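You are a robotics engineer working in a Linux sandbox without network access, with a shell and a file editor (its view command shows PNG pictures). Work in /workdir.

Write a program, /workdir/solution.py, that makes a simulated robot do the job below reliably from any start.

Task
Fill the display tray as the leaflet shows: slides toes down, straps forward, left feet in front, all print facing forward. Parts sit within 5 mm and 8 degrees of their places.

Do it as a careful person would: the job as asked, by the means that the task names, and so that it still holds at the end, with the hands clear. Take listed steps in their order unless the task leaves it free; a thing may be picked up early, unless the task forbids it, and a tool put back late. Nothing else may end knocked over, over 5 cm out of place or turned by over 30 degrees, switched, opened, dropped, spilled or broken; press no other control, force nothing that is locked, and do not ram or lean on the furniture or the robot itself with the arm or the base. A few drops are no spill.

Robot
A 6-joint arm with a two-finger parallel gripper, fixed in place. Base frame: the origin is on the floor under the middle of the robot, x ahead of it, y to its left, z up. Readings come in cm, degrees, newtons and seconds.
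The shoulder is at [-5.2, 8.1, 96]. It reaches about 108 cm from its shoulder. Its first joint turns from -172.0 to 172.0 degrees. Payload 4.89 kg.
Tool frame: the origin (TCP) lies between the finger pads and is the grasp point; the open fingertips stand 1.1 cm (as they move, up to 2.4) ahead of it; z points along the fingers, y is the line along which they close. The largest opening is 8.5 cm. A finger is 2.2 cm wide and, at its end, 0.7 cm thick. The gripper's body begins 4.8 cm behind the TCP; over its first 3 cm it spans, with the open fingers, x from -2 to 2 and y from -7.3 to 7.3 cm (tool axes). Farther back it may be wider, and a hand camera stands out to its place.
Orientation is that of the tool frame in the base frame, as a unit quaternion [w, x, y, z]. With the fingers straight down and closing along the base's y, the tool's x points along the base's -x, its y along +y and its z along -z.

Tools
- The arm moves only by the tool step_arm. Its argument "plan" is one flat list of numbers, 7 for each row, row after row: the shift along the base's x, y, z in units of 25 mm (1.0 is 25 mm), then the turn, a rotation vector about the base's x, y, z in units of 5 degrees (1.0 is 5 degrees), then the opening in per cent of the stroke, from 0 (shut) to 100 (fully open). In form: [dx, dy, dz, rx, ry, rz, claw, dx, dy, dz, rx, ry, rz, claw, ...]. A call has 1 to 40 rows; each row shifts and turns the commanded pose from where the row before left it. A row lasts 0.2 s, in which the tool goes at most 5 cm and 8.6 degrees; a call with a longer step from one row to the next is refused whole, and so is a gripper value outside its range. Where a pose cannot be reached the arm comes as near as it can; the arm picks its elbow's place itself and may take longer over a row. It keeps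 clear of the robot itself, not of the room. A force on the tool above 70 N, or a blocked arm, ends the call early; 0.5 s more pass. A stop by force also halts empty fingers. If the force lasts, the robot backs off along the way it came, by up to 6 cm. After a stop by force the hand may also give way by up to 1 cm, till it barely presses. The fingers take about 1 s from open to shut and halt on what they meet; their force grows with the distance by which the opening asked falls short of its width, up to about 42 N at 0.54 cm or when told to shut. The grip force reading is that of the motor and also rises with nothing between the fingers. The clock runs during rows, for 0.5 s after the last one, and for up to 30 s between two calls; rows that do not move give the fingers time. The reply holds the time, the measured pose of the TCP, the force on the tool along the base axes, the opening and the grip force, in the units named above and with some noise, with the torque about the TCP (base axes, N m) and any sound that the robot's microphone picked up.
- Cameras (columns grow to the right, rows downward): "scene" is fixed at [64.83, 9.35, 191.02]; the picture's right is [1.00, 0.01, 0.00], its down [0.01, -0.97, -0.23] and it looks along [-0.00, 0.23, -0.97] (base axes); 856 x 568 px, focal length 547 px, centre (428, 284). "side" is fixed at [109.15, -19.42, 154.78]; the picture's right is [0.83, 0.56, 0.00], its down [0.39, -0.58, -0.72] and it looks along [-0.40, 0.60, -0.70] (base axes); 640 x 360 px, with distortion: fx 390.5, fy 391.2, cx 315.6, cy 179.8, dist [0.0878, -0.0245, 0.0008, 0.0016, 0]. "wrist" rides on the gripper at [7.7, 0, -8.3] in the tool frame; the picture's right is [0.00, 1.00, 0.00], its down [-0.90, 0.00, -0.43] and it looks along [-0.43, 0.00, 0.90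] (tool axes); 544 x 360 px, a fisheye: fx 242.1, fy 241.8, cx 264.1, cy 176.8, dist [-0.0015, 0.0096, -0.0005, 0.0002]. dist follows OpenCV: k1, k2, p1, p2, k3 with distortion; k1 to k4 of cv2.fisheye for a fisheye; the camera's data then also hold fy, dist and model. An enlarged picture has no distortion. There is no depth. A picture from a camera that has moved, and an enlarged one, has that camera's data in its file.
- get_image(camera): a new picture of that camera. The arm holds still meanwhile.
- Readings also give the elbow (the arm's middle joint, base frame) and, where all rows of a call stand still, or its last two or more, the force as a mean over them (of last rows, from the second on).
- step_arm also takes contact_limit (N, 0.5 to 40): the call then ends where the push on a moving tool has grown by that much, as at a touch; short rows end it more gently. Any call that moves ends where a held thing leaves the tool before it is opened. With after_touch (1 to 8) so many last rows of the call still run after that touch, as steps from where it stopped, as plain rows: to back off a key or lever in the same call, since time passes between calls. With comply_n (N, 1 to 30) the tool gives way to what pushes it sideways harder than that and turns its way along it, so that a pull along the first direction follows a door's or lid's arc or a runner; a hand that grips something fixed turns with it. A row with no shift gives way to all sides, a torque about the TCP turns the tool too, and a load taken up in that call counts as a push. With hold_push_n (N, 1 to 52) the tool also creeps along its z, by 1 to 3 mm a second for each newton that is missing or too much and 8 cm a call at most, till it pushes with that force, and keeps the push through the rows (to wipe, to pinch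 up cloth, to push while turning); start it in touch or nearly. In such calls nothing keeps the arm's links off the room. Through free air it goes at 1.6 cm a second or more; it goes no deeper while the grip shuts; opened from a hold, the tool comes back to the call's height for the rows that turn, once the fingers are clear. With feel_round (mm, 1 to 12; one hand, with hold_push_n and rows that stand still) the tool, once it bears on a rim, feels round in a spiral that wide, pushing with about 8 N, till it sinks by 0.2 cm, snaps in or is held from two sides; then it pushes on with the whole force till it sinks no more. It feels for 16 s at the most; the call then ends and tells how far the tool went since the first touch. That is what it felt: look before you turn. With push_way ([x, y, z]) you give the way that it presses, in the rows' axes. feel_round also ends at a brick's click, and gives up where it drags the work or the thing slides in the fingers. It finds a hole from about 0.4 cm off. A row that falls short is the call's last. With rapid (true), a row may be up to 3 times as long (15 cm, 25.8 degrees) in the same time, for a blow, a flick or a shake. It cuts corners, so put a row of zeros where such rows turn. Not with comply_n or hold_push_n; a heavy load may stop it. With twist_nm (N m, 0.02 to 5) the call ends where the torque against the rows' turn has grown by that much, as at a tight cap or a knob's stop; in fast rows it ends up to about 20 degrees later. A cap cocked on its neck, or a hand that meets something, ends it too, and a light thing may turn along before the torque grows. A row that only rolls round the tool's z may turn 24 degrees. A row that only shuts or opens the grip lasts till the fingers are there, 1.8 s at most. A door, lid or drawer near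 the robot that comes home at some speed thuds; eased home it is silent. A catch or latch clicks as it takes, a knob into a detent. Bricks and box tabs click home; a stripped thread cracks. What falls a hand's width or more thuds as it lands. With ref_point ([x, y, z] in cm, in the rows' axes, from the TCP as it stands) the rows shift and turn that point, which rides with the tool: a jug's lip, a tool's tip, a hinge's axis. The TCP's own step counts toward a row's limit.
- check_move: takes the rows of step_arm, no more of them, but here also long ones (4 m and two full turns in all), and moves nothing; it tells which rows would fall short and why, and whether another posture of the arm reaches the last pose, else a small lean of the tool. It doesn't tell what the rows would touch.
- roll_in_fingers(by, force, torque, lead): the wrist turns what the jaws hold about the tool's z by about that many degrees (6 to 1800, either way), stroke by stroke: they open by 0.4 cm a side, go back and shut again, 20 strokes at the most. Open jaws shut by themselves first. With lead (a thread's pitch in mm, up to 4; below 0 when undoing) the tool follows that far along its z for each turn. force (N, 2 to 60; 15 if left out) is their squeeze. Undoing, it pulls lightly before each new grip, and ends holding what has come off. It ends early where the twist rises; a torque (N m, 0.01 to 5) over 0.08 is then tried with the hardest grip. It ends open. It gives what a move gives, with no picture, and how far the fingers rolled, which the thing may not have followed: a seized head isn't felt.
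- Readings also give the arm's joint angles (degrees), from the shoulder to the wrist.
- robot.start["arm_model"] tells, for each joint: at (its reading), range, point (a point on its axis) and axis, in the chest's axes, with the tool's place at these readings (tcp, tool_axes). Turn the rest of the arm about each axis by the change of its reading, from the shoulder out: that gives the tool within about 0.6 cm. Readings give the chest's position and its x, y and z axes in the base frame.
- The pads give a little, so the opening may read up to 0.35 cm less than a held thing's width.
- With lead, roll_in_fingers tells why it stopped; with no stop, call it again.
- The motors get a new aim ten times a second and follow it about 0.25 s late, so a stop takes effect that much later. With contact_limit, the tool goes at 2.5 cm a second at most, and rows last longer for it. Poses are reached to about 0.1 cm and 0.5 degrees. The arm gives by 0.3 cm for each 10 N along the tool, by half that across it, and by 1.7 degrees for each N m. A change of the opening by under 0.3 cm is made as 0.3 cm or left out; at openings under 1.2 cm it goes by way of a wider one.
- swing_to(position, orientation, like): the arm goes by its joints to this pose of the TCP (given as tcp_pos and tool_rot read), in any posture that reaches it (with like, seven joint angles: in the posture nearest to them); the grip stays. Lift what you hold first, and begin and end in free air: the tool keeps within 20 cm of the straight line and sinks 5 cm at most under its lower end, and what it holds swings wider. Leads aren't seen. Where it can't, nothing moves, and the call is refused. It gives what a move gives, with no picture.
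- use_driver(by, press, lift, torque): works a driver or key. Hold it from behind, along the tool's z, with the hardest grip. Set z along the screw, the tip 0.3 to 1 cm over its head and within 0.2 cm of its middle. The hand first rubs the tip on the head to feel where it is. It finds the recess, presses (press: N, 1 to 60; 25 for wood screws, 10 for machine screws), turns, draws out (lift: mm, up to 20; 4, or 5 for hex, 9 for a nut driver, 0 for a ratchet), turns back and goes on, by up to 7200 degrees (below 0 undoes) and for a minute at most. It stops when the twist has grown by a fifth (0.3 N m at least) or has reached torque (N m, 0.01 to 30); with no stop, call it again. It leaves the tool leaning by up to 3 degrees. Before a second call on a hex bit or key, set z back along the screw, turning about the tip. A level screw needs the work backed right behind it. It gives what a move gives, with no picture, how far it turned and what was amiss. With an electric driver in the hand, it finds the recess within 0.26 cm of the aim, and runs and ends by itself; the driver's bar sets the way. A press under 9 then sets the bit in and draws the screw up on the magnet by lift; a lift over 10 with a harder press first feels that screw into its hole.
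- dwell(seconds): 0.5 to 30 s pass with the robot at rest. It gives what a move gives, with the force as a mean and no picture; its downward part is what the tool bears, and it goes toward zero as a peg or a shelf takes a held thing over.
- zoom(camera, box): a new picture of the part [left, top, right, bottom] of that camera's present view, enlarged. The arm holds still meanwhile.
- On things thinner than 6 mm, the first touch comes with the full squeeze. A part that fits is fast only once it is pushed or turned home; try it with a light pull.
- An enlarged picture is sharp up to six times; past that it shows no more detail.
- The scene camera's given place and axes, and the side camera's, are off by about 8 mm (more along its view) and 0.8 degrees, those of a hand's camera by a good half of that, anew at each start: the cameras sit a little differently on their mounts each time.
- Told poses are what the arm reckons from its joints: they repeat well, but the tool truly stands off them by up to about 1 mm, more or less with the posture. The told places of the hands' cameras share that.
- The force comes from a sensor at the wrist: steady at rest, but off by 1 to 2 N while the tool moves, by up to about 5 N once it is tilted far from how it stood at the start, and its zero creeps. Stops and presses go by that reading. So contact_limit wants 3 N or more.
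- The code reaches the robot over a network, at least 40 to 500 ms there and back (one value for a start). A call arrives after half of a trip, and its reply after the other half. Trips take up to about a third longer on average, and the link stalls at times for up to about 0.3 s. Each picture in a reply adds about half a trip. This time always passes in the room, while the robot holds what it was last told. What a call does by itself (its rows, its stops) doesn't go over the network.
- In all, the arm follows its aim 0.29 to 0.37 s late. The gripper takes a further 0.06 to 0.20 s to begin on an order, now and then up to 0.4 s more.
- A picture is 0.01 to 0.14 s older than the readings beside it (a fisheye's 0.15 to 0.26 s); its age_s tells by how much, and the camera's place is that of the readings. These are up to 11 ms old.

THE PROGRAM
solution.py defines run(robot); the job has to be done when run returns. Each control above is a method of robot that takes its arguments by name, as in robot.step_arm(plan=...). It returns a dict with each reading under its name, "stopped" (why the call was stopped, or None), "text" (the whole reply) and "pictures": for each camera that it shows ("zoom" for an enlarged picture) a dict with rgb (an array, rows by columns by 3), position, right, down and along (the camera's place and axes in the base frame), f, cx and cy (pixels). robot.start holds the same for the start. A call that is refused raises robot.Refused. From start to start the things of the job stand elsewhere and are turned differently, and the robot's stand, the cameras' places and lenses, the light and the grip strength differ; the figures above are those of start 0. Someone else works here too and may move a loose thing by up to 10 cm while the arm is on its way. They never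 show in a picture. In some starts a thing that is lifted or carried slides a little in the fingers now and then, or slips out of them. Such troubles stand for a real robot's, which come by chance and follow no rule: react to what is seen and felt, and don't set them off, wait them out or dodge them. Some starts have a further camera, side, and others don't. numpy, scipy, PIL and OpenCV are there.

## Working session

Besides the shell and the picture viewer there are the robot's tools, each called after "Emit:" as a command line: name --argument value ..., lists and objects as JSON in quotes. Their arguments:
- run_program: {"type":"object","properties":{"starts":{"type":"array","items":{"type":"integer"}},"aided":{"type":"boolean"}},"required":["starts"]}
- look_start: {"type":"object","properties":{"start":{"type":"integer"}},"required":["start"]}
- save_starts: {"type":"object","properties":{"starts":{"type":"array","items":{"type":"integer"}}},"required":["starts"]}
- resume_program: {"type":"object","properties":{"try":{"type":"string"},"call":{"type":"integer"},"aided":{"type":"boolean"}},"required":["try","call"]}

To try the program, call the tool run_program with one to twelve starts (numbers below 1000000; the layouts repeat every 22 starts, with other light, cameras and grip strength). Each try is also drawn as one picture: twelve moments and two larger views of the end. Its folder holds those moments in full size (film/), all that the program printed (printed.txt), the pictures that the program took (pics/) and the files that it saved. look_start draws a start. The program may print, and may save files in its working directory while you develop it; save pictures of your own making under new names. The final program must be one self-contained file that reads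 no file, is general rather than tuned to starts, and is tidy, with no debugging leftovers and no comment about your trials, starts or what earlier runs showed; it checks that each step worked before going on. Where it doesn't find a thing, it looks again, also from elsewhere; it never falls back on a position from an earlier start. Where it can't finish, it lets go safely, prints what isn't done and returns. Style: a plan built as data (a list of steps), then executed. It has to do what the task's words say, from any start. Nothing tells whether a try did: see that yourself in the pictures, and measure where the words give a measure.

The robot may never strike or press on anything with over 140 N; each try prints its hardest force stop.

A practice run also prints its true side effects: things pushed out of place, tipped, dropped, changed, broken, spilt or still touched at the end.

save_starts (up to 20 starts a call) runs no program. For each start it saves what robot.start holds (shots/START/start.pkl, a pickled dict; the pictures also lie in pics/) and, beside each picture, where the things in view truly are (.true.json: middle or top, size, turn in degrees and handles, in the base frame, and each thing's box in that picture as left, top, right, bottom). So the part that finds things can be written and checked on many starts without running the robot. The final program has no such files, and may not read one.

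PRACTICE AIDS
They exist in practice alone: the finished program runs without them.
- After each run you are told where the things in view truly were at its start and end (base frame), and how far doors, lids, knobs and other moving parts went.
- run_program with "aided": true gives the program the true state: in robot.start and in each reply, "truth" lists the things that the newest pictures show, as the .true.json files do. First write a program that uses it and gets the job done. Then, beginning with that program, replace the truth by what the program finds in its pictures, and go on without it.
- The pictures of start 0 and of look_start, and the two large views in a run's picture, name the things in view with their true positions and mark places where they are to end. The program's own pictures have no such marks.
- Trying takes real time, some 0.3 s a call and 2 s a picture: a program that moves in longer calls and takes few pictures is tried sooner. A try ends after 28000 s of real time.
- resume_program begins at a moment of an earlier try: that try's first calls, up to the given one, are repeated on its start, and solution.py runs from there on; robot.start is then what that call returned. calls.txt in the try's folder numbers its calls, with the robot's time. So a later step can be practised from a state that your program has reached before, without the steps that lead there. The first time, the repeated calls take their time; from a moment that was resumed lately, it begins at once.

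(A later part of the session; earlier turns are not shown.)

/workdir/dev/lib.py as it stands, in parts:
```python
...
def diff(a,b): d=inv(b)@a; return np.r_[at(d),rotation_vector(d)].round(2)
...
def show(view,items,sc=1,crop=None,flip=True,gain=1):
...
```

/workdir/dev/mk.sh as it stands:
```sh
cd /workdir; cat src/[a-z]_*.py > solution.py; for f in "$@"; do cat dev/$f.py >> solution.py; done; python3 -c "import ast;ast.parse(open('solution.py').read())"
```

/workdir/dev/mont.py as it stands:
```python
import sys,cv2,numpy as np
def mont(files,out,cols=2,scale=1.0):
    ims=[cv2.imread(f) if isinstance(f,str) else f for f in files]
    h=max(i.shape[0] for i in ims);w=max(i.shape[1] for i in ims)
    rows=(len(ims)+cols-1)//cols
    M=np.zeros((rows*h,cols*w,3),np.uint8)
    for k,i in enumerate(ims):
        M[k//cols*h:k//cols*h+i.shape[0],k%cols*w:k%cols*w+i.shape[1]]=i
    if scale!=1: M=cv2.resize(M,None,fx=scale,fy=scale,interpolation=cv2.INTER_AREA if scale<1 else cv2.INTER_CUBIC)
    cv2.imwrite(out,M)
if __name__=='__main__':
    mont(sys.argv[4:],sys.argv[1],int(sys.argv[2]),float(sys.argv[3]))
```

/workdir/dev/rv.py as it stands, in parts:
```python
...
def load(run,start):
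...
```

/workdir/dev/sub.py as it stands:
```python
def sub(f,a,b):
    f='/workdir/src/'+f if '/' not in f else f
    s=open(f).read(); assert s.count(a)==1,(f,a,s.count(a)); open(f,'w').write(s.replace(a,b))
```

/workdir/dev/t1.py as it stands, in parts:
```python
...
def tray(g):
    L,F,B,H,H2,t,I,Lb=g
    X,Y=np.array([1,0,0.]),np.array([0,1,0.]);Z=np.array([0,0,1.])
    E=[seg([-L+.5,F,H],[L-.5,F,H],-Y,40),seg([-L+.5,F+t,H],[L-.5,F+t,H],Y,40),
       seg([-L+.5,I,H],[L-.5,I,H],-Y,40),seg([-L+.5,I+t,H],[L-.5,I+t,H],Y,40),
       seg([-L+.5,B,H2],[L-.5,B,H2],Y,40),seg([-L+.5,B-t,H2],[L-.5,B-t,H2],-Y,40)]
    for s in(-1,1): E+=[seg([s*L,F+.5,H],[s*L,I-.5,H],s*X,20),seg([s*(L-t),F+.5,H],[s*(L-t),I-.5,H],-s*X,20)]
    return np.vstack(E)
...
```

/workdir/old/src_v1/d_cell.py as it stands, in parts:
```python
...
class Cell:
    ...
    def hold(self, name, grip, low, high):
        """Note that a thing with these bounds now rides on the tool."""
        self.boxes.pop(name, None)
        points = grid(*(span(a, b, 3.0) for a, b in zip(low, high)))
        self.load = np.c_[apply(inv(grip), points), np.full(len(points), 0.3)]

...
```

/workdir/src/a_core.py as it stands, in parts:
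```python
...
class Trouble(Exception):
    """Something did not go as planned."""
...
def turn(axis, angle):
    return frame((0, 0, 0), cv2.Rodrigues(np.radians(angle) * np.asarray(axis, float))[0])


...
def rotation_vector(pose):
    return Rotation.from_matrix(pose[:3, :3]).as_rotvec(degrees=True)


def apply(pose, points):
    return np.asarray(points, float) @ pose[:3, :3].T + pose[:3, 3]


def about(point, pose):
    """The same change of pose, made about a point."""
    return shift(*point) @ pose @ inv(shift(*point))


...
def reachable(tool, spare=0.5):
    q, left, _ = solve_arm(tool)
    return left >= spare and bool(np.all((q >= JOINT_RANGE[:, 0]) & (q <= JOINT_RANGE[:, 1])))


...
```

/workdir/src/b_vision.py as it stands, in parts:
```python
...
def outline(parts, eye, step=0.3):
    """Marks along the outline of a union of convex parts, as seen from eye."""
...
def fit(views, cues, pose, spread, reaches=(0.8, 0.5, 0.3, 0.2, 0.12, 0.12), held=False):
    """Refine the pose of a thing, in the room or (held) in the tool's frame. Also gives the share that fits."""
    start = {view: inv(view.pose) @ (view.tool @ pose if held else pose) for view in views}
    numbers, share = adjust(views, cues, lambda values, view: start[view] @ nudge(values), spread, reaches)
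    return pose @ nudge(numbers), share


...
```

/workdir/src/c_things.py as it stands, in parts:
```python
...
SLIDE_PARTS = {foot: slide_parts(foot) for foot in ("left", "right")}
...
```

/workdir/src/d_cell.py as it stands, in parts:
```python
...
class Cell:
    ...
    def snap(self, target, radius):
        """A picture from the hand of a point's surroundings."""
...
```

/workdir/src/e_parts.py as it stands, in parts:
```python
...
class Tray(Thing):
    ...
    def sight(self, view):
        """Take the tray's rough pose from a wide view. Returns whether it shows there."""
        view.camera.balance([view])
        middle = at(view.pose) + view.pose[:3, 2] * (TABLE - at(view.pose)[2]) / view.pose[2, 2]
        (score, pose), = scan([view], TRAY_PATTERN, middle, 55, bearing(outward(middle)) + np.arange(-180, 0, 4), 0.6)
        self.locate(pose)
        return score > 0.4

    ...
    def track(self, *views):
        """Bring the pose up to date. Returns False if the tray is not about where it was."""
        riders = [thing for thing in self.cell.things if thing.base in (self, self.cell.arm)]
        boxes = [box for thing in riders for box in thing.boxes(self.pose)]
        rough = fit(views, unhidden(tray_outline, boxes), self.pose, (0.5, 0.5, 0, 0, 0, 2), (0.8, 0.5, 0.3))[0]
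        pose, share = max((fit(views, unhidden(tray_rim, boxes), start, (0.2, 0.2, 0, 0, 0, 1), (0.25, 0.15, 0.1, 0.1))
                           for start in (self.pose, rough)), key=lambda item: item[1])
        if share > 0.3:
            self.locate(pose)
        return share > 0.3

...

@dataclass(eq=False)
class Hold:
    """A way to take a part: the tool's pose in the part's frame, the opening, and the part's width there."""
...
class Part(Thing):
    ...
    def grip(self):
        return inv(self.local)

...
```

```bash
cd /workdir && cat src/f_slides.py src/g_job.py; cat dev/wrap.py dev/drop.py dev/ev.sh
```

```text
# -------------------------------------------------------------------------------------- the slides

def side_hold(y, tilt, roll, flip, gap, width):
    """Tilted toward the toe and rolled to one side, with the fingers' corners just over the table."""
    axes = turn(Y, roll) @ turn(X, tilt) @ DOWN @ turn(Z, 90 + flip)
    tips = np.vstack([fingertips(gap), fingertips(0.6 * width)])
    pose = axes @ shift(z=-fingertip(0.6 * width))
    return Hold(shift(0, y, 0.3 - apply(pose, tips)[:, 2].min()) @ pose, gap, width)


HEEL_HOLDS = [side_hold(-4.6, tilt, 0, 0, 6.0, 4.3) for tilt in (45, 52, 40)]
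CARRY_HOLDS = [side_hold(1.0, tilt, roll, flip, 7.4, 5.55) for roll in (0, 20, -20)
               for tilt in (0, 15, -15, 30, -30, 40, -40) for flip in (0, 180)]


class Slide(Part):
    """A slide is stood up by its heel. Where the hand can't get at the heel, it is first laid elsewhere."""

    stages = ([(16, -0.35), (4, -0.35), (1.8, 0.05), (-0.1, 0.05)],)
    ends, checks, least_share = (-1, 1.6), ((0, 5), (50, 40)), 0.24
    tolerance = (0.6, 0.7, 0.6, 8, 8, 8)
    mending, footprint = HEEL_HOLDS[0], (7, 16.5)

    def __init__(self, cell, name, colour, foot):
        seat = shift(COLUMNS[colour], SOLE_Y[foot], FLOOR + 7.45) @ turn(X, -90) @ turn(Y, 180)
        super().__init__(cell, name, seat, ((-2.3, -7.45, 0), (2.3, -1.3, 2)),
                         ((-2.9, -1.3, 0), (2.9, 4.1, 4.8)), ((-2.8, 4.1, 0), (2.8, 7.45, 2.4)))
        self.colour, self.foot, self.appearance = colour, foot, slide_appearance(colour, foot)
        self.cues = self.loose_cues = slide_cues(colour, foot)
        self.spot = None                         # where it is to be laid

    def candidates(self, views):
        found = scan(views, slide_pattern(self.colour), at(self.tray.pose), 60, np.arange(0, 180, 6), 0.4, 3)
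        return [pose for score, pose in found if score > 0.5]

    def examine(self, pose):
        """Look at the slide of this colour that lies there, and read which foot it is."""
        view = self.cell.look_down(at(pose) + 2 * Z, 25, 12)
        (score, pose), = scan([view], slide_pattern(self.colour), at(pose), 4, np.arange(0, 180, 5), 0.3)
        pose, _ = max((fit([view], self.cues, pose @ turn(Z, k), ON_TABLE) for k in (0, 180)), key=lambda item: item[1])
        match = read_foot(view, pose)
        slide = self.cell.parts[f"{self.colour} {max(match, key=match.get)} slide"]
        if score < 0.6 or match[slide.foot] < 0.55:
            return False
        slide.locate(fit([view], slide.cues, pose, ON_TABLE, (0.3, 0.2, 0.12))[0])
        return slide is self

    def room(self, hold, pose):
        tool = pose @ hold.pose
        room = min(self.cell.room(shift(z=z) @ tool, hold.gap, self) for z in (0, 2.5, 5))
        return min(room, 2) - self.times_tried(tool)

    def ranked(self, holds, pose, least):
        """The holds for which the hand has room, best first."""
        rooms = [min(self.room(hold, pose), 1.2) - 0.01 * k for k, hold in enumerate(holds)]
        return [holds[k] for k in np.argsort(rooms)[::-1] if rooms[k] > least]

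    def ease(self):
        if self.pose is None:
            return -99
        return 2 if self.ranked(HEEL_HOLDS, self.pose, 0.5) else min(1, max(self.room(h, self.pose) for h in CARRY_HOLDS))

    def suits(self, spot, holds):
        return any(all(self.room(hold, spot @ turn(Z, swing)) > 1.2 for swing in (-5, 5)) for hold in holds)

    def choose_hold(self):
        """The hold, and the spot to lay the slide on if it can't go to the tray with that hold."""
        for hold in self.ranked(HEEL_HOLDS, self.pose, 0.5):
            return hold, None
        bare = self.cell.bare_spots(self)
        for least, next_holds in product((0.3, -0.3), (HEEL_HOLDS[:1], CARRY_HOLDS[:2])):
            suits = cache(lambda k: self.suits(bare[k], next_holds))
            for hold, k in product(self.ranked(CARRY_HOLDS, self.pose, least), range(len(bare))):
                if suits(k) and self.room(hold, bare[k]) > 0.8:
                    return hold, bare[k]
        self.astray = True
        raise Trouble("the hand has no room to take it")

    def take(self):
        self.find()
        cell, (hold, self.spot) = self.cell, self.choose_hold()
        cell.travel(drawn_in(shift(z=6) @ self.pose @ hold.pose), hold.gap)
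        pose, share = fit([cell.snap(at(self.pose), 12)], self.cues, self.pose, (0.5, 0.5, 0, 0, 0, 3))
        if share < 0.25 or norm(at(pose) - at(self.pose)) > 0.7:
            raise Trouble("it has moved")
        if cell.lower(self.pose @ hold.pose, limit=6) > 0.5:
            self.tried += [self.pose @ hold.pose] * 2
            raise Trouble("the fingers met something over it")
        self.seize(hold, self.spot is None)
        cell.rise(6)
        self.sight()

    def sight(self, radius=12):
        """Measure how the slide, squeezed as it is, lies in the fingers. Returns the view."""
        view = self.cell.snap(apply(self.pose, (0, 1 + radius - 12, 2)), radius)
        squeeze = self.grip @ np.diag([1, self.cell.arm.width / self.hold.width, 1, 1]) @ self.local
        parts = [apply(squeeze, part) for part in SLIDE_PARTS[self.foot]]
        local, share = fit([view], lambda eye: [(self.colour, outline(parts, eye))], self.local,
                           (0.2, 0.6, 0.05, 4, 1, 2), held=True)
        self.local = local if share > 0.5 else self.local
        return view

    def align(self):
        if not self.tray.track(self.sight(20)):
            raise Trouble("the tray has moved")

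    def set_down(self):
        spot, self.spot = self.spot, None
        self.lay(self.rest() if spot is None else spot)

    def lies_well(self):
        return self.pose[2, 2] > 0.97 and at(self.pose)[2] < TABLE + 0.6 and bool(self.ease() > -0.3)

    @cached_property
    def holds(self):
        """Across the heel, the middle and the toe, and across the heel's thickness, from all round."""
        places = [(shift(0, y, 1) @ turn(Y, roll), gap, width, abs(y) / 25 + abs(roll) / 100)
                  for y, gap, width in ((-4.6, 6.0, 4.3), (1.0, 7.4, 5.55), (5.2, 7.2, 5.4)) for roll in (0, 20, -20)]
        places += [(shift(0, -4.8, 1) @ turn(Y, 90), 4.0, 1.9, 0.3)]
        holds = []
        for (place, gap, width, cost), tilt, flip in product(places, range(0, 360, 15), (0, 180)):
            pose = place @ turn(X, tilt) @ DOWN @ turn(Z, 90 + flip) @ shift(z=0.9 - fingertip(width))
            if self.leaves_room(pose, gap) and self.laid(pose):
                holds.append(Hold(pose, gap, width, cost + self.laid(pose)[0][0] / 12))
        return holds

    def measure(self, views):
        middle = apply(self.seat, (0, 0, 2.36))[:2]

        def cues(eye):
            marks = outline(SLIDE_PARTS[self.foot], eye)
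            points, eye = apply(self.seat, marks[:, :3]), apply(self.seat, eye)
            at_rim = points + (eye - points) * np.maximum(RIM - points[:, 2:], 0) / (eye[2] - points[:, 2:])
            return [(self.colour, marks[np.all(abs(at_rim[:, :2] - middle) < (3.1, 2.55), axis=1)])]
        return fit(views, cues, self.target, (0.4, 0.3, 0.4, 4, 4, 4))


# ----------------------------------------------------------------------------------------- the job

class Job(Cell):
    """The tray, the parts and the steps that fill it."""

    def __init__(self, robot):
        super().__init__(robot)
        self.tray = Tray(self)
        self.unknown = Thing(self, ((-130, -130, 0), (130, 130, 18)))
        self.unknown.locate(shift(z=TABLE))
        self.leaflet = Thing(self, *LEAFLET_BOUNDS)
        self.overview, self.busy_with = [], None
        long_stand, header_stand = (Thing(self, ((-10, -1.8, 0), (10, 1.8, 2.5))) for _ in range(2))
        rack = Thing(self, ((-5.6, -5.4, 0), (5.6, 5.4, 2.5)))
        rail = Rail(self)
        parts = [LongDivider(self, "long divider", long_stand), Header(self, "header", header_stand),
                 Star(self, "star", rail)]
        parts += [ShortDivider(self, f"{side} short divider", column, rack) for side, column in SHORT_SIDES.items()]
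        parts += [Slide(self, f"{colour} {foot} slide", colour, foot) for colour in COLUMNS for foot in SOLE_Y]
        parts += [Clip(self, f"{colour} clip", colour, shift(x, WALL / 2 - TRAY_Y, RIM), rail)
                  for colour, x in COLUMNS.items()]
        self.parts = {part.name: part for part in parts}

    def find_tray(self):
        for azimuth in (None, 0, 45, 90, -45, -90):
            if azimuth is None:
                view = self.look_overhead()
            else:
                view = self.look_down(SHOULDER + 70 * heading(azimuth) - 22 * Z, 48, 40)
            if self.tray.sight(view) and self.tray.sight(self.look_down(at(self.tray.pose), 48, 40)):
                self.overview = self.tray.calibrate()
            if self.overview:
                return
        raise Trouble("the tray is not to be found")

    def look_round(self, azimuth=0, pitch=12):
        return [self.tray.look(azimuth, pitch, 46, 34, spot=(x, 0, 2)) for x in (30, 0, -30)]

    def lookouts(self, part):
        """Fresh sets of views in which to look for a part."""
        if part.pose is not None:
            yield self.look_about(at(on_table(part.pose)), (0, 10), 35, 42, 28)
        for azimuth, pitch in ((0, 12), (25, 35)):
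            self.overview = self.look_round(azimuth, pitch)
            yield self.overview

    def survey(self):
        self.overview += self.look_round()
        for name in ("header", "long divider", "middle short divider", "star"):
            self.parts[name].stand(self.parts[name].candidates(self.overview)[0])
        behind, yaws = apply(self.tray.pose, (36, 20, 0)), yaw_of(self.tray.pose) + span(-24, 24, 3)
        self.leaflet.locate(scan(self.overview, LEAFLET_PATTERN, behind, 14, yaws, 0.5)[0][1])
        self.unknown.locate(None)
        spots = [(slide, pose) for slide in (self.parts[f"{colour} left slide"] for colour in COLUMNS)
                 for pose in slide.candidates(self.overview)[:2]]
        for slide, pose in sorted(spots, key=lambda spot: -bearing(outward(at(spot[1])))):
            slide.examine(pose)
        rail = self.parts["star"].holder
        _, found = rail.inspect()
        for colour in COLUMNS:
            self.parts[f"{colour} clip"].locate(found.get(colour, rail.pose) @ shift(z=CLIP_ON_RAIL))

    def bare_spots(self, part):
        """Poses, nearest first, at which a part's footprint lies on bare table."""
        half, step, centre = 120, 0.5, at(self.tray.pose)
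        table = sum(plan_view(self.overview, name, shift(*centre), half, step)[0] for name in ("wood", *COLUMNS))
        taken = cv2.erode(cv2.blur(np.minimum(table, 1).astype(np.float32), (4, 4)), np.ones((4, 4))) < 0.55
        points = centre + step * (grid(range(2 * half + 1), range(2 * half + 1), [half])[:, [1, 0, 2]] - half)
        taken |= distance_to(points + 0.5 * Z, self.obstacles(part)).reshape(taken.shape) < 0.6
        spots, place = [], apply(part.pose, part.middle)
        for swing in range(-165, 181, 15):
            yaw, footprint = yaw_of(self.tray.pose) + swing, np.zeros((61, 61), np.uint8)
            cv2.fillConvexPoly(footprint, np.int32(cv2.boxPoints(((30.5, 30.5), np.divide(part.footprint, step), yaw))), 1)
            bare = cv2.dilate(taken.astype(np.uint8), footprint, borderValue=1)[::4, ::4] == 0
            spots += [(norm(point - place) + abs(swing) / 8, shift(*point) @ turn(Z, yaw))
                      for point in points.reshape(*taken.shape, 3)[::4, ::4][bare]]
        return [pose for _, pose in sorted(spots, key=lambda item: item[0])]

    def draw_tray_near(self):
        """Slide the tray toward the robot if the header or the star could not be reached in their places."""
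        tray, divider = self.tray, self.parts["long divider"]
        for _ in range(3):
            lack = 0.6 - min(solve_arm(shift(z=part.stages[-1][0][0]) @ part.target @ part.usual.pose)[1]
                             for part in (self.parts["header"], self.parts["star"]))
            if lack <= 0:
                return
            boxes, inward = self.obstacles(tray, divider, divider.holder), bearing(-outward(at(tray.pose)))
            points = apply(tray.pose, tray.points(1.5))
            ways = [(lack + 0.4) / np.cos(np.radians(a)) * heading(inward + a) for a in (0, 12, -12, 24, -24)]
            tray.drag(max(ways, key=lambda way: min(2.5, distance_to(points + way, boxes).min())))
        raise Trouble("the tray stays out of reach")

    def install(self, *names):
        """Put those of these parts in their places that aren't there yet, the easiest first."""
        while waiting := [self.parts[name] for name in names if not self.parts[name].done]:
            if self.busy_with not in waiting:
                self.busy_with = max(waiting, key=lambda part: part.ease())
            if not any(self.busy_with.advance() for _ in range(12)):
                raise Trouble("it does not sit well")
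            self.busy_with = None

    def review(self):
        """Look over the filled tray, and mark each part that doesn't seem to sit well as not done."""
        views = self.tray.views(((-50, 40), (0, 5), (0, 50), (50, 40)), 36, 22)
        for part in self.parts.values():
            part.done = isinstance(part, Divider) or part.judge(views)[1]

    def persist(self, action, arguments):
        """Do a step of the plan, and take it up again after each trouble. Returns the last trouble if it fails."""
        trouble = None
        for _ in range(TRIES):
            try:
                if trouble:
                    self.recover()
                return action(self, *arguments)
            except Trouble as error:
                trouble = f"{self.busy_with.name}: {error}" if self.busy_with else str(error)
        return trouble

    def note_loss(self):
        """Feel whether the fingers still hold their part. If not, it is astray."""
        part = self.held
        if part:
            with suppress(EmptyHand):
                self.arm.grip(0)
                return
            part.locate(part.pose, astray=True)
        self.arm.grip(max(self.arm.gap, min(self.arm.width + 1.5, STROKE)))

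    def recover(self):
        """After a trouble: get clear, and find the tray again."""
        self.note_loss()
        self.arm.follow([drawn_in(pose) for pose in straight(self.arm.pose, shift(z=6) @ self.arm.pose, 1.5)], touch=15)
        if self.unknown.pose is None:
            self.tray.find()

    def give_up(self):
        """Set down whatever the fingers hold, on bare table if it can be, and lift the hand clear."""
        self.note_loss()
        if part := self.held:
            with suppress(Trouble):
                way = next((at(spot) - apply(part.pose, part.middle) for spot in self.bare_spots(part)), np.zeros(3))
                self.travel(drawn_in(shift(*way[:2], 4 - part.height_at(part.pose)) @ self.arm.pose))
            with suppress(Trouble):
                self.lower(shift(z=-part.height_at(part.pose)) @ self.arm.pose)
            part.locate(part.pose)
            self.arm.grip(STROKE)
        with suppress(Trouble):
            self.rise(10)


TRIES = 9
SHORT_DIVIDERS = [f"{side} short divider" for side in SHORT_SIDES]
RIGHT_FEET, LEFT_FEET, CLIPS = ([f"{colour} {kind}" for colour in COLUMNS] for kind in ("right slide", "left slide", "clip"))
PLAN = [
    ("find the tray", Job.find_tray, []),
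    ("find the parts", Job.survey, []),
    ("long divider", Job.install, ["long divider"]),
    ("tray within reach", Job.draw_tray_near, []),
    ("short dividers", Job.install, SHORT_DIVIDERS),
    ("right feet in the back row", Job.install, RIGHT_FEET),
    ("left feet in the front row", Job.install, LEFT_FEET),
    ("size clips", Job.install, CLIPS),
    ("header", Job.install, ["header"]),
    ("star", Job.install, ["star"]),
    ("look over the tray", Job.review, []),
    ("put right what has shifted", Job.install, RIGHT_FEET + LEFT_FEET + CLIPS + ["header", "star"]),
]


def run(robot):
    job = Job(robot)
    for number, (_, action, arguments) in enumerate(PLAN):
        if trouble := job.persist(action, arguments):
            job.give_up()
            print(f"Stopped ({trouble}). Not done: {', '.join(step[0] for step in PLAN[number:])}.")
            return
    print("The tray is filled.")


# ---- development logging
import pickle as _pk, sys as _sys, time as _tm, traceback as _tb
np.set_printoptions(suppress=True,linewidth=220,precision=2)
_LOG=open('log.txt','w'); _ST=dict(n=0,views=[],truth={},job=None,clock=0,fits=[],rel=None,sits=[])
def _p(*a): print(f"[{_ST['n']} {_ST['clock']:.0f}s]",*a,file=_LOG,flush=True)
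def _d(a,b): d=inv(b)@a; return np.r_[at(d),rotation_vector(d)].round(2)
def _who(k=2):
    f=_sys._getframe(k); out=[]
    while f and len(out)<2:
        if f.f_code.co_name not in ('g','fit','scan','<genexpr>','<listcomp>','_tinit','<lambda>','_vinit'): out.append(f.f_code.co_name)
        f=f.f_back
    return '<'.join(out)
def _truth(T):
    j=_ST['job']; H=j and j.held
    for t in T or []:
        v=np.r_[t['centre'],t['yaw'],t['tilt']]; nm=t['name']
        if H and norm(v[:3]-apply(H.pose,H.bounds.mean((0,1))))<2.5 and ((H.colour or 'divider') in nm):
            if _ST['rel'] is None or _ST['rel'][0] is not H: _ST['rel']=(H,None)
            rel=np.r_[apply(inv(j.arm.pose),v[:3]),v[4]-np.degrees(np.arccos(np.clip(H.pose[2,2],-1,1)))]
            if _ST['rel'][1] is not None and (norm(rel[:3]-_ST['rel'][1][:3])>.22): _p('   SLIP',H.name,_ST['rel'][1],rel)
            _ST['rel']=(H,rel); _p('   held',nm[:12],'centre err',apply(inv(H.pose),v[:3])-(H.bounds.max((0,1))+H.bounds.min((0,1)))/2,'tilt err',round(rel[3]))
            _ST['truth'].pop(nm,None); continue
        if 'short' in nm: continue
        o=_ST['truth'].get(nm)
        ch=o is not None and (norm(v[:3]-o[:3])>.25 or abs(v[3:]-o[3:]).max()>2)
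        if ch: _p('   MOVED' if norm(v[:3]-o[:3])>1.5 else '   truth',nm[:14],v,'from',o)
        if o is None or ch: _ST['truth'][nm]=v
    if not H: _ST['rel']=None
class _Robot:
    def __init__(s,r): s._r=r; s.start=r.start; s.Refused=r.Refused
    def __getattr__(s,n):
        def f(**k):
            r=getattr(s._r,n)(**k); _ST['n']+=1; _ST['clock']=r.get('clock',_ST['clock'])
            if r.get('stopped'): _p('   STOP',r['stopped'][11:15],'touch' if 'changed by as' in r['stopped'] else r['stopped'][15:80],r.get('wrist_force'),'w',r['width'])
            if n=='step_arm' and not r.get('stopped') and ('short' in r['text'] or 'reach' in r['text']): _p('   SHORT',r['text'][:400].replace('\n',' '))
            if 'leant' in r['text']: _p('   LEANT',[l for l in r['text'].split('\n') if 'leant' in l])
            if n=='zoom': _ST['tr']=r.get('truth'); _truth(r.get('truth'))
            return r
        return f
_vi=View.__init__
def _vinit(s,picture,camera,tool=None,gap=None):
    _vi(s,picture,camera,tool,gap); s.k=len(_ST['views'])
    _ST['views'].append(dict(n=_ST['n'],pic={k:v for k,v in picture.items() if k!='rgb'},tool=tool,gap=gap,truth=_ST.get('tr'),who=_who(3),tray=None if _ST['job'] is None else _ST['job'].tray.pose))
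View.__init__=_vinit
_fit=fit
def fit(views,cues,pose,spread,*a,**k):
    r=_fit(views,cues,pose,spread,*a,**k); _p('  fit',_who(),[v.k for v in views],_d(r[0],pose),round(r[1],2))
    _ST['fits'].append(dict(who=_who(),n=_ST['n'],part=_ST.get('part'),share=r[1],views=[v.k for v in views],start=pose,pose=r[0],held=k.get('held',False),marks=[cues(at(inv(inv(v.pose)@(v.tool@r[0] if k.get('held') else r[0])))) for v in views])); return r
_scan=scan
def scan(*a,**k):
    r=_scan(*a,**k); _p('  scan',_who(),a[1][0][0],[(round(s,2),at(p)[:2].round(1).tolist(),round(yaw_of(p))) for s,p in r]); return r
def _trace(cls,name,show):
    f=getattr(cls,name)
    def g(s,*a,**k):
        r=f(s,*a,**k); t=show(s,a,r)
        if t!='': _p(' ',name,_who(),t)
        return r
    g.__name__=name; setattr(cls,name,g)
_trace(Cell,'lower',lambda s,a,r:f'left {r:.2f} off {_d(s.arm.pose,a[-1])} F {s.arm.force} w {s.arm.width}')
_trace(Arm,'grip',lambda s,a,r:f'{a[0]:.1f} -> {r}')
_trace(Slide,'choose_hold',lambda s,a,r:f'heel {HEEL_HOLDS.index(r[0])}' if r[1] is None else f'carry {CARRY_HOLDS.index(r[0])} room {s.room(r[0],s.pose):.1f} to {_d(r[1],s.cell.tray.pose)[[0,1,5]]}')
def _sat(s,a,r):
    T=[t for t in _ST.get('tr') or [] if norm(np.array(t['centre'])-apply(s.pose,(s.bounds.max((0,1))+s.bounds.min((0,1)))/2))<1.5 and (s.colour or 'divider') in t['name']]
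    c=apply(inv(s.cell.tray.pose),np.array(T[0]['centre'])) if T else None
    return f"{s.name} {r} err {_d(s.pose,s.target)} true {c} {T and (round(T[0]['yaw']-yaw_of(s.cell.tray.pose)),T[0]['tilt'])}"
_trace(Part,'sits',_sat)
_ji=Job.__init__
def _jinit(s,robot): _ji(s,robot); _ST['job']=s
Job.__init__=_jinit
_ti=Trouble.__init__
def _tinit(s,*a): _ti(s,*a); _p('TROUBLE',a,_who())
Trouble.__init__=_tinit
def _save():
    j=_ST['job']; ix=lambda b: None if b is None else -1 if b is j.arm else j.things.index(b)
    _pk.dump(dict(things=[(ix(t.base),t.local) for t in j.things],flags=[{k:getattr(t,k) for k in ('astray','done','home','ready') if hasattr(t,k)} for t in j.things],cam=(j.wrist.error,j.wrist.gain),overview=[v.k for v in j.overview],gap=j.arm.gap),open(f'state_{_ST["n"]:04d}.pkl','wb'))
_ip=Part.advance
def _ipart(part):
    if _ST.get('part')!=part.name: _p('STEP',part.name); _ST['part']=part.name
    _save(); return _ip(part)
Part.advance=_ipart
def _terr(s):
    c=apply(s.pose,s.middle); key=s.name.replace(' slide','-foot').replace(' clip',' size').split()[-2:]
    T=[t for v in _ST['views'][-4:] for t in v['truth'] or [] if all(k in t['name'] for k in key)]
    t=min(T,key=lambda t:norm(t['centre']-c)) if T else None
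    return f"at {apply(inv(s.tray.pose),c).round(1)} tilt {np.degrees(np.arccos(np.clip(s.pose[2,2],-1,1))):.0f} true {t and t['tilt']} err {t and apply(inv(s.pose),t['centre'])-s.middle}"
_trace(Part,'hunt',lambda s,a,r:_terr(s))
_trace(Part,'best_hold',lambda s,a,r:f"cost {r[0].cost:.2f} gap {r[0].gap:.1f} tip {at(r[0].pose@shift(z=2.4)).round(1)} way {r[0].pose[:3,2].round(2)} world {r[1][:3,2].round(2)} room {s.cell.room(r[1],r[0].gap,s):.1f}")
_trace(Part,'mend',lambda s,a,r:s.mended)
_trace(Part,'rest',lambda s,a,r:f"{apply(inv(s.tray.pose),at(r)).round(1)} z {r[:3,2].round(2)}")
_trace(Card,'held_side',lambda s,a,r:r)
_trace(Card,'sight_standing',lambda s,a,r:f'{r:.2f} true {[apply(inv(a[0]),np.array(t["centre"]))[:2].round(2) for t in _ST["tr"] or [] if "divider" in t["name"] and norm(t["centre"][:2]-at(a[0])[:2])<4]}')
_trace(Part,'judge',lambda s,a,r:f"{s.name} {r[1]} {None if r[0] is None else _d(r[0],s.target)}" if 'review' in _who(3) else '')
_run=run
def run(robot):
    t0=_tm.process_time()
    try: _run(_Robot(robot))
    except Exception: _p(_tb.format_exc()); print(_tb.format_exc()[-600:])
    _p('END cpu',round(_tm.process_time()-t0)); j=_ST['job']
    _pk.dump(dict(views=_ST['views'],fits=_ST['fits'],cam=(j.wrist.error,j.wrist.gain,j.overhead.error,j.overhead.gain),things=[(getattr(t,'name',None),t.pose) for t in j.things]),open('dev.pkl','wb'))


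# ---- fault injection: let a held part fall at a chosen row
import random as _rnd
_DR=dict(left=None,rng=_rnd.Random())
_ga=_Robot.__getattr__
def _ga2(s,n):
    f=_ga(s,n)
    if n!='step_arm': return f
    def g(**k):
        j=_ST['job']; rows=np.array(k['plan']).reshape(-1,7)
        if _DR['left'] is None or not j or not j.held or j.arm.gap>0: return f(**k)
        moving=np.flatnonzero(abs(rows[:,:6]).sum(1)>0)
        if _DR['left']>=len(moving): _DR['left']-=len(moving); return f(**k)
        i=moving[_DR['left']]; _DR['left']=None
        rows=np.vstack([rows,np.zeros((3,7))])[:i+3][:40]; rows[i:,6]=min(100,100*(j.arm.width+1.6)/STROKE)
        r=dict(f(plan=rows.ravel().tolist())); r['stopped']='stopped in row: the held thing left the tool'
        _p('INJECT',j.held.name,'at',apply(inv(j.tray.pose),at(j.held.pose))); return r
    return g
_Robot.__getattr__=_ga2
# usage: ev.sh RUN [pattern]
for r in runs/$(printf %03d $1)_start*; do echo "== $r"; grep -E "${2:-TROUBLE|LEANT|sight_st|MOVED|STOP.*(tool|force|block)|\]   sits.*False|\]   hunt|\]   best_hold|\]   mend|\]   rest|INJECT|held_side|\]   judge.*False|END|Error}" $r/log.txt | sed 's/advance<_ipart//; s/take<advance//; s/rescue<advance//' | cut -c1-190; done
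```

```bash
cd /workdir && cat dev/lib.py dev/rv.py dev/hunt2.py dev/sub.py dev/drops.py | cut -c1-260; ls dev runs | head -120; grep -h "fit sight<" runs/022_start*/log.txt | awk '$NF<0.57' | head -40
```

```text
import sys,glob
sys.path.insert(0,'/workdir/dev')
exec(''.join(open(f).read() for f in sorted(glob.glob('/workdir/src/[a-z]_*.py'))))
from ds import *
import json,time
def truth(s): return json.load(open(f'/workdir/shots/{s}/pics/000_scene.true.json'))['things']
def tpose(t,z=None): c=t['centre']; return shift(c[0],c[1],74 if z is None else c[2]+z)@turn(Z,t['yaw'])
def th(T,n): return [t for t in T if n in t['name']]
def diff(a,b): d=inv(b)@a; return np.r_[at(d),rotation_vector(d)].round(2)
def views(s,err=None):
    D=data(s); cam=Camera(); sc=Camera(); V={}
    for d in D: V.setdefault(d['tag'],[]).append(View(d['pic'],sc) if d['tag']=='scene' else View(d['pic'],cam,d['tool'],8.5))
    cam.balance(V['tray']); sc.balance(V['scene'])
    try: cam.error=np.load(f'/workdir/dev/he_{s}.npy') if err is None else err
    except FileNotFoundError: pass
    return V
def show(view,items,sc=1,crop=None,flip=True,gain=1):
    im=cv2.resize(np.clip(view.rgb[...,::-1]*gain*(.6+.4*view.free[...,None]),0,255).astype(np.uint8),None,fx=sc,fy=sc,interpolation=cv2.INTER_CUBIC); allp=[]
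    for cues,pose in items:
        loc=inv(view.pose)@pose
        for k,(n,m) in enumerate(cues(at(inv(loc)))):
            for u,v in (view.pixels(apply(loc,m[:,:3]))+.5)*sc-.5:
                if abs(u)<5000 and abs(v)<5000: cv2.circle(im,(int(u*16),int(v*16)),9,[(0,255,255),(255,255,0),(0,0,255)][k%3],-1,cv2.LINE_AA,4); allp.append((u,v))
    if crop:
        c=np.clip(np.median(allp,0),crop//2,np.array(im.shape[1::-1])-crop//2).astype(int); im=im[c[1]-crop//2:c[1]+crop//2,c[0]-crop//2:c[0]+crop//2]
    return np.ascontiguousarray(im[::-1,::-1]) if flip and view.tool is not None else im
# usage: rv.py RUN START cols scale crop k k k ...   (views, with the overlays of the last fit using them)
exec(open('/workdir/dev/lib.py').read())
import pickle
from mont import mont
def load(run,start):
    d=f'/workdir/runs/{int(run):03d}_start{start}'
    D=pickle.load(open(d+'/dev.pkl','rb')); fs=sorted(glob.glob(d+'/pics/*_zoom.png'),key=lambda f:int(f.split('/')[-1].split('_')[0]))
    fs=fs[len(fs)-len(D['views']):]
    cam=Camera(*D['cam'][:2]); sc=Camera(*D['cam'][2:])
    def view(k):
        m=D['views'][k]; pic=dict(m['pic'],rgb=cv2.imread(fs[k])[...,::-1])
        v=View(pic,sc) if m['tool'] is None else View(pic,cam,m['tool'],m['gap']); v.m=m; return v
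    return D,view
if __name__=='__main__':
    run,start,cols,sc,crop=sys.argv[1:6]; D,view=load(run,start); ims=[]
    for a in sys.argv[6:]:
        plain=a.endswith('p'); k=int(a.rstrip('p')); v=view(k); items=[]; last={}
        for f in D['fits']:
            if k in f['views']: last[f['who']]=f
        for f in ([] if plain else last.values()):
            items.append((lambda eye,f=f:f['marks'][f['views'].index(k)],v.tool@f['pose'] if f['held'] else f['pose']))
        im=show(v,items,float(sc),int(crop) if items else None); cv2.putText(im,f"{k} n{v.m['n']}",(5,20),0,0.6,(0,255,255),2); ims.append(im)
    mont(ims,'/workdir/v/a.png',int(cols))
exec(open('/workdir/dev/drops.py').read().split("if __name__=='__main__':\n    ims")[0])
class FakeRobot:
    start=dict(tool_rot=[0,0,1,0],tcp_pos=[19,41,108],width=8.5,wrist_force=[0,0,0],stopped=None)
def job_at(run,st,n):
    S=pickle.load(open(f'/workdir/runs/{run:03d}_start{st}/state_{n:04d}.pkl','rb')); j=Job(FakeRobot())
    for t,(b,l) in zip(j.things,S['things']): t.base=None if b is None else j.arm if b==-1 else j.things[b]; t.local=l
    return j
def model(part):
    n=part.name
    if 'slide' in n: return slide_appearance(part.colour,part.foot),part.cues
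    if 'clip' in n or 'star' in n: return clip_appearance(part.colour),part.cues
    ring=card_ring(part.half,part.height,1.3 if 'header' in n else 0); slots=LONG_SLOTS if 'long' in n else SHORT_SLOTS if 'short' in n else []
    return card_appearance(ring,slots,HEADER_FRONT if 'header' in n else None),card_cues(ring,slots,"header" in n)
def one(a):
    run,i,pat=a; st,e,view,D=list(drops(run,pat))[i]; j=job_at(run,st,e['n']); part=j.parts[e['name']]
    views=[view(k) for k in e['views']]
    tt=[t for v in views for t in v.m['truth'] if 'tray' in t['name']]
    if tt and norm(np.array(tt[0]['centre'][:2])-at(j.tray.pose)[:2])>.5: j.tray.locate(tpose(tt[0]))
    t=time.time(); app,cues=model(part); mid=(part.bounds.max((0,1))+part.bounds.min((0,1)))/2
    col=getattr(part,'colour',None)
    dec=[b for o in j.parts.values() if o is not part and col and getattr(o,'colour',None)==col and o.local is not None for b in o.boxes()]
    H=Hunt(app,views,j.obstacles(part),dec)
    low=apply(e['pose'],part.points(3))[:,2].min()-TABLE; R=H.best([shift(z=-k*low)@e['pose'] for k in (0.3,0.6,0.9,1.2)],3); t1=time.time()-t
    turns=[turn(a,k) for a,k in ((X,0),(X,180),(Y,180),(Z,180),(Y,90),(Y,-90))]
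    F=[]
    for p in [R[0]@about(mid,T) for T in turns]+R[1:]:
        bx=[(inv(p)@b[0],b[1],b[2]) for b in j.obstacles(part) if distance_to(apply(p,mid)[None],[b])[0]<25]
        q,sh=fit(views,unhidden(cues,bx),p,(1,1,1,8,8,8)); F.append((sh,H.score(q[None])[0],q))
    b=max(range(len(F)),key=lambda k:F[k][0]+F[k][1]); P=F[b][2]; c=apply(P,mid)
    key=e['name'].replace(' slide','-foot').replace(' clip',' size').split()[-2:]
    tr=[t for v in views for t in v.m['truth'] if all(k in t['name'] for k in key)]
    tr=min(tr,key=lambda t:norm(t['centre']-c)) if tr else None
    txt=f"{i} {st} {e['name'][:12]} b{b} sh {np.array([f[0] for f in F])} sc {np.array([f[1] for f in F])} err {tr and (c-tr['centre']).round(1)} tilt {np.degrees(np.arccos(P[2,2])):.0f}/{tr and tr['tilt']} t {t1:.0f} {time.time()-t:.0f}".replace('0.','.')
    im=show(views[1 if 'long' in e['name'] or 'head' in e['name'] else 2],[(cues,P)],0.7 if 'long' in e['name'] or 'head' in e['name'] else 2.5 if 'clip' in e['name'] or 'star' in e['name'] else 1.1,260); cv2.putText(im,str(i),(5,16),0,0.55,(0,255,255),2)
    return txt,im
if __name__=='__main__':
    from multiprocessing import Pool
    cv2.setNumThreads(1)
    run,pat=int(sys.argv[1]),sys.argv[2]; idx=[int(a) for a in sys.argv[3:]] or range(len(list(drops(run,pat))))
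    with Pool(os.cpu_count()) as P: out=P.map(one,[(run,i,pat) for i in idx],1)
    print('\n'.join(t for t,_ in out)); mont([im for _,im in out],'/workdir/v/a.png',6)
def sub(f,a,b):
    f='/workdir/src/'+f if '/' not in f else f
    s=open(f).read(); assert s.count(a)==1,(f,a,s.count(a)); open(f,'w').write(s.replace(a,b))
exec(open('/workdir/dev/rv.py').read().split("if __name__")[0])
np.set_printoptions(suppress=True,precision=2,linewidth=200)
import os
def drops(run,pat=''):
    for d in sorted(glob.glob(f'/workdir/runs/{run:03d}_start*'),key=lambda d:int(d.split('start')[1])):
        if not os.path.exists(d+'/drops.pkl'): continue
        st=int(d.split('start')[1]); D,view=load(run,st)
        for e in pickle.load(open(d+'/drops.pkl','rb')):
            if re.search(pat,e['name']): yield st,e,view,D
import re
if __name__=='__main__':
    ims=[]
    for st,e,view,D in drops(int(sys.argv[1]),sys.argv[2]):
        v=view(e['views'][int(sys.argv[3])]); im=show(v,[],float(sys.argv[4])); cv2.putText(im,f"{st} {e['name'][:6]}",(5,16),0,0.55,(0,255,255),2); ims.append(im)
    mont(ims,'/workdir/v/a.png',int(sys.argv[5]))
dev:
arm2.py
base.py
col.py
col2.py
col3.py
collect.py
collect2.py
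drop.py
drops.py
ds.py
e1.py
ev.sh
fit0.py
he5.npy
he_1.npy
he_12.npy
he_16.npy
he_2.npy
he_3.npy
he_5.npy
he_6.npy
he_7.npy
he_9.npy
holds.py
hull.npy
hunt1.py
hunt2.py
jam1.py
lay.pkl
lib.py
mk.sh
mont.py
rv.py
smoke.py
st.py
strap1.py
sub.py
t1.py
t10.py
t11.py
t12.py
t13.py
t2.py
t20.py
t21.py
t22.py
t23.py
t24.py
t25.py
t26.py
t3.py
t30.py
t4.py
t5.py
t6.py
t7.py
t8.py
t9.py
tx.pkl
wrap.py
zm.py

runs:
002_start0
003_start5
004_start5
005_start5
006_start5
007_start5
008_start5
009_start1
009_start12
009_start16
009_start2
009_start3
009_start6
009_start7
009_start9
010_start1
010_start3
010_start5
011_start1
011_start3
011_start5
012_start1
013_start1
014_start5
015_start1
015_start3
015_start5
016_start0
016_start15
016_start2
016_start5
016_start6
016_start7
017_start0
017_start10
017_start11
017_start12
017_start2
017_start4
017_start8
017_start9
018_start1
018_start13
018_start14
018_start16
018_start18
018_start3
018_start6
018_start8
019_start1
019_start13
019_start18
019_start3
020_start10
020_start6
021_start10
[297 673s]   fit sight<take [93] [-0.02  0.31 -0.01  0.95 -0.13  0.74] 0.3
[299 682s]   fit sight<align [94] [ 0.12  0.38 -0.   -0.73  0.23 -0.83] 0.25
[306 695s]   fit sight<align [95] [ 0.12  0.45 -0.   -0.73  0.14 -0.32] 0.19
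[313 709s]   fit sight<align [96] [-0.17  0.46 -0.   -0.44 -0.09 -0.12] 0.18
[320 724s]   fit sight<align [97] [-0.1   0.34 -0.    0.11 -0.05 -0.67] 0.07
[395 913s]   fit sight<take [115] [-0.11  0.48 -0.    0.1  -0.09  0.42] 0.23
[397 918s]   fit sight<align [116] [-0.15  0.25 -0.    0.1  -0.19  0.45] 0.4
[404 932s]   fit sight<align [117] [-0.19  0.26 -0.    0.12 -0.19  0.66] 0.39
[411 947s]   fit sight<align [118] [-0.16  0.29 -0.    0.42 -0.15  0.1 ] 0.34
[418 961s]   fit sight<align [119] [-0.14  0.29 -0.    0.33 -0.12 -0.27] 0.34
```

```bash
cd /workdir && grep -l "fit sight<take \[93\] \[-0.02  0.31" runs/022_start*/log.txt; grep -n -A60 "fit sight<take \[93\] \[-0.02  0.31" runs/022_start*/log.txt | cut -d- -f3- | cut -c1-190 | grep -v "fit track" | head -70
```

```text
runs/022_start101/log.txt
0.01  0.95 -0.13  0.74] 0.3
[299 682s]    held orange right centre err [-0.2   0.53 -1.87] tilt err 20
[299 682s]   fit sight<align [94] [ 0.12  0.38 -0.   -0.73  0.23 -0.83] 0.25
[304 692s]    STOP row  touch [-0.8, 0.7, -1.0] w 2.59
[304 692s]   lower feed<put left 7.84 off [-5.76  0.03 -5.33 -0.04 -0.14 -0.32] F [-0.8  0.7 -1. ] w 2.59
[306 695s]    SLIP orange right slide [ 3.67 -0.2   6.   20.28] [ 3.23 -0.11  6.32 25.73]
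[306 695s]    held orange right centre err [-0.11  0.4  -2.4 ] tilt err 26
[306 695s]   fit sight<align [95] [ 0.12  0.45 -0.   -0.73  0.14 -0.32] 0.19
[311 706s]    STOP row  touch [-0.1, 0.9, -1.5] w 2.59
[311 706s]   lower feed<put left 7.70 off [-5.61  0.04 -5.29  0.1   0.25  0.33] F [-0.1  0.9 -1.5] w 2.59
[313 709s]   fit sight<align [96] [-0.17  0.46 -0.   -0.44 -0.09 -0.12] 0.18
[318 720s]    STOP row  touch [-0.2, 0.6, -1.0] w 2.59
[318 720s]   lower feed<put left 4.93 off [-3.45 -0.03 -3.55  0.22 -0.49 -0.22] F [-0.2  0.6 -1. ] w 2.59
[320 724s]    truth orange right-f [ 63.4  59.   98.5 132.  142. ] from [ 62.6  58.3  97.7 131.  125. ]
[320 724s]    truth purple right-f [ 65.   50.9  81.9 133.   90. ] from [ 65.3  51.3  81.9 133.   87. ]
[320 724s]   fit sight<align [97] [-0.1   0.34 -0.    0.11 -0.05 -0.67] 0.07
[325 735s]    STOP row  touch [-0.1, 0.2, -1.0] w 2.59
[325 735s]   lower feed<put left 4.61 off [-3.27  0.05 -3.27 -0.05  0.07  0.06] F [-0.1  0.2 -1. ] w 2.59
[326 739s] TROUBLE ('it catches on its way in',) put<advance
[327 740s]   grip note_loss<recover 0.0 -> 2.59
[330 747s]    MOVED orange right-f [ 57.9  58.7  97.4 132.   89. ] from [ 63.4  59.   98.5 132.  142. ]
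[330 747s]    truth purple right-f [ 65.3  51.2  81.9 133.   87. ] from [ 65.   50.9  81.9 133.   90. ]
[330 747s]   rest set_down<advance [-24.2   3.4   0. ] z [0. 0. 1.]
[332 760s]    STOP row  touch [-0.3, 0.2, 0.9] w 2.59
[332 760s]   lower lay<set_down left 0.19 off [ 0.11 -0.02 -0.15 -0.08 -0.11 -0.31] F [-0.64 -0.43  2.16] w 2.59
[333 762s]   grip lay<set_down 6.0 -> 6.05
[336 771s]    MOVED orange right-f [ 42.5  77.3  76.4 -47.    0. ] from [ 57.9  58.7  97.4 132.   89. ]
[336 771s]   scan examine<find orange [(0.91, [42.7, 77.6], 135)]
[336 771s]   fit examine<find [99] [ 0.1  -0.13  0.    0.    0.    1.19] 0.21
[336 771s]   fit examine<find [99] [ 0.02 -0.46  0.    0.    0.   -0.89] 0.5
[336 771s]   fit examine<find [99] [-0.    0.    0.    0.    0.    0.02] 0.5
[336 771s]   choose_hold take<advance heel 0
[338 779s]   fit take<advance [100] [ 0.03 -0.03  0.    0.    0.    0.05] 0.46
[339 782s]   lower take<advance left -0.07 off [-0.02 -0.03  0.08 -0.09  0.01 -0.04] F [-0.16  0.58 -0.47] w 6.05
[340 784s]   grip seize<take 0.0 -> 2.59
[342 786s]    held orange right centre err [ 0.01  0.27 -0.1 ] tilt err 1
[342 786s]   fit sight<take [101] [ 0.09  0.11  0.01  1.09 -0.18 -0.94] 0.88
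[344 795s]    held orange right centre err [-0.16  0.26 -0.08] tilt err 1
[344 795s]   fit sight<align [102] [-0.03  0.12 -0.01 -1.74 -0.11 -0.36] 0.89
[346 804s]   lower feed<put left 0.16 off [-0.1  -0.04 -0.12 -0.12 -0.08  0.06] F [-0.2   0.17  1.87] w 2.59
[347 806s]   grip let_go<put 5.8 -> 5.82
```

```bash
cd /workdir && cat > dev/t31.py <<'EOF'
exec(open('/workdir/dev/rv.py').read().split("if __name__")[0])
np.set_printoptions(suppress=True,precision=2,linewidth=200)
ims=[]
for st in (101,103,9,4,7,102):
    D,view=load(22,st)
    F=[f for f in D['fits'] if f['who'].startswith('sight<')]
    for i,f in enumerate(F):
        if f['share']>0.62: continue
        v=view(f['views'][0]); col,foot,_=f['part'].split(); local=f['start']; w=v.m['gap']
        width=4.3 if w<3.2 else 5.55
        squeeze=inv(local)@np.diag([1,w/width,1,1])@local
        parts=[apply(squeeze,p) for p in SLIDE_PARTS[foot]]; cues=lambda eye:[(col,outline(parts,eye))]
        t=time.time()
        R=[fit([v],cues,about((0,0,1.2),turn(Y,a))@local,(0.2,0.6,0.3,6,1,2),held=True) for a in (0,12,-12,24,-24,36,-36)]
        P,sh=max(R,key=lambda r:r[1])
        T=[t for t in v.m['truth'] or [] if col in t['name'] and foot in t['name']]
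        W=v.tool@P
        print(st,f['views'],round(f['share'],2),np.array([r[1] for r in R]),diff(P,local),'err',T and apply(inv(W),np.array(T[0]['centre']))-(0,0,2.4),T and round(T[0]['tilt']-np.degrees(np.arccos(W[2,2]))),round(time.time()-t,1))
        ims.append(show(v,[(cues,W)],0.7,None))
mont(ims[:12],'/workdir/v/a.png',4)
EOF
python3 dev/t31.py
```

```text
101 [93] 0.3 [0.33 0.16 0.71 0.16 0.9  0.14 0.36] [  0.02  -0.44  -1.56 -20.7    0.15   0.36] err [-0.14  0.14 -0.22] -1 0.2
101 [94] 0.25 [0.25 0.19 0.56 0.16 0.93 0.16 0.55] [ -0.09  -0.38  -2.05 -19.17   0.21   0.49] err [-0.12  0.01  0.34] 1 0.2
101 [95] 0.19 [0.22 0.11 0.38 0.06 0.9  0.12 0.58] [ -0.09  -0.71  -2.42 -25.25   0.22   0.45] err [-0.02 -0.03  0.26] 0 0.2
101 [96] 0.18 [0.18 0.1  0.24 0.09 0.52 0.06 0.81] [ -0.09  -1.52  -3.06 -33.26   0.26   0.54] err [-0.06  0.22  0.34] 2 0.2
101 [97] 0.07 [0.09 0.07 0.17 0.08 0.15 0.1  0.27] [  0.08  -2.08  -2.97 -36.99  -0.25  -1.68] err [-0.25  0.72 -0.97] 15 0.2
101 [115] 0.23 [0.22 0.15 0.4  0.08 0.81 0.12 0.49] [ -0.03  -0.81  -2.22 -21.98   0.17  -0.23] err [0.03 0.13 0.27] 1 0.2
101 [116] 0.4 [0.39 0.3  0.41 0.11 0.88 0.13 0.67] [ -0.03  -0.72  -2.4  -23.25   0.11  -0.31] err [-0.   -0.03  0.37] 0 0.2
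101 [117] 0.39 [0.39 0.28 0.41 0.14 0.83 0.13 0.68] [ -0.07  -0.74  -2.39 -23.77   0.15  -0.08] err [-0.01 -0.05  0.32] 0 0.2
101 [118] 0.34 [0.36 0.31 0.36 0.14 0.93 0.11 0.63] [ -0.05  -0.89  -2.58 -25.82   0.15  -0.16] err [ 0.05 -0.01  0.26] 1 0.2
101 [119] 0.34 [0.33 0.33 0.38 0.12 0.87 0.11 0.67] [ -0.06  -0.89  -2.51 -26.05   0.18  -0.09] err [ 0.09 -0.05  0.27] 0 0.2
103 [83] 0.6 [0.84 0.87 0.48 0.32 0.43 0.2  0.34] [-0.08 -0.22  0.15 -6.11 -0.33 -2.5 ] err [ 0.04  0.07 -0.2 ] -3 0.2
102 [111] 0.62 [0.79 0.37 0.48 0.3  0.54 0.19 0.53] [ 0.04  0.18 -0.34  0.36  0.08 -0.08] err [ 0.02 -0.06  0.23] 2 0.2
```

```bash
cd /workdir && python3 - <<'EOF'
exec(open('dev/sub.py').read())
sub('f_slides.py','''        """Measure how the slide, squeezed as it is, lies in the fingers. Returns the view."""
        view = self.cell.snap(apply(self.pose, (0, 1 + radius - 12, 2)), radius)
        squeeze = self.grip @ np.diag([1, self.cell.arm.width / self.hold.width, 1, 1]) @ self.local
        parts = [apply(squeeze, part) for part in SLIDE_PARTS[self.foot]]
        local, share = fit([view], lambda eye: [(self.colour, outline(parts, eye))], self.local,
                           (0.2, 0.6, 0.05, 4, 1, 2), held=True)
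        self.local = local if share > 0.5 else self.local
        return view

    def align(self):
        if not self.tray.track(self.sight(20)):
            raise Trouble("the tray has moved")
''','''        """Measure how the slide, squeezed as it is, lies in the fingers; it may have swung. Returns the view."""
        view = self.cell.snap(apply(self.pose, (0, 1 + radius - 12, 2)), radius)
        squeeze = self.grip @ np.diag([1, self.cell.arm.width / self.hold.width, 1, 1]) @ self.local
        parts = [apply(squeeze, part) for part in SLIDE_PARTS[self.foot]]

        def fitted(swing, spread=(0.2, 0.6, 0.3, 6, 1, 2)):
            start = about((0, 0, 1.2), turn(Y, swing)) @ self.local
            return fit([view], lambda eye: [(self.colour, outline(parts, eye))], start, spread, held=True)

        local, share = fitted(0, (0.2, 0.6, 0.05, 4, 1, 2))
        if share < 0.65:
            local, share = max(map(fitted, range(-36, 37, 12)), key=share_of)
        if share > 0.5:
            swing, self.local = norm(rotation_vector(local @ self.grip)), local
            if swing > 8:
                self.spot, self.ready = None, self.ready and self.grip[1, 2] > 0.6 and reachable(self.entry)
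        return view

    def align(self):
        if not self.tray.track(self.sight(20)):
            raise Trouble("the tray has moved")
        if not self.ready:
            raise Trouble("it has swung in the fingers")
''')
sub('b_vision.py','''@dataclass
class Appearance:''','''def share_of(result):
    return result[1]


@dataclass
class Appearance:''')
sub('f_slides.py','for k in (0, 180)), key=lambda item: item[1])','for k in (0, 180)), key=share_of)')
sub('e_parts.py','for start in (self.pose, rough)), key=lambda item: item[1])','for start in (self.pose, rough)), key=share_of)')
EOF
sh dev/mk.sh wrap; cat dev/smoke.py | head -30; mkdir -p old/src_v6 && cp src/* old/src_v6/
```

```text
exec(open('/workdir/dev/hunt2.py').read().split("def model")[0])
t=time.time(); j=Job(FakeRobot()); print('job',time.time()-t)
for n in ('long divider','left short divider','header','pink clip','star','pink left slide'):
    t=time.time(); h=j.parts[n].holds; print(n,len(h),round(time.time()-t,1))
for s in range(20):
    S=pickle.load(open(f'/workdir/shots/{s}/start.pkl','rb'))
    j=Job(FakeRobot()); v=View(S['pictures']['scene'],j.overhead); j.overhead.balance([v])
    middle = at(v.pose) + v.pose[:3, 2] * (TABLE - at(v.pose)[2]) / v.pose[2, 2]
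    (score, pose), = scan([v], TRAY_PATTERN, middle, 55, bearing(outward(middle)) + np.arange(-180, 0, 4), 0.6)
    import json,glob
    T=th(truth(s),'tray')
    print(s,round(score,2),(at(pose)[:2]-T[0]['centre'][:2]).round(1),round(yaw_of(pose)),T[0]['yaw'])
```

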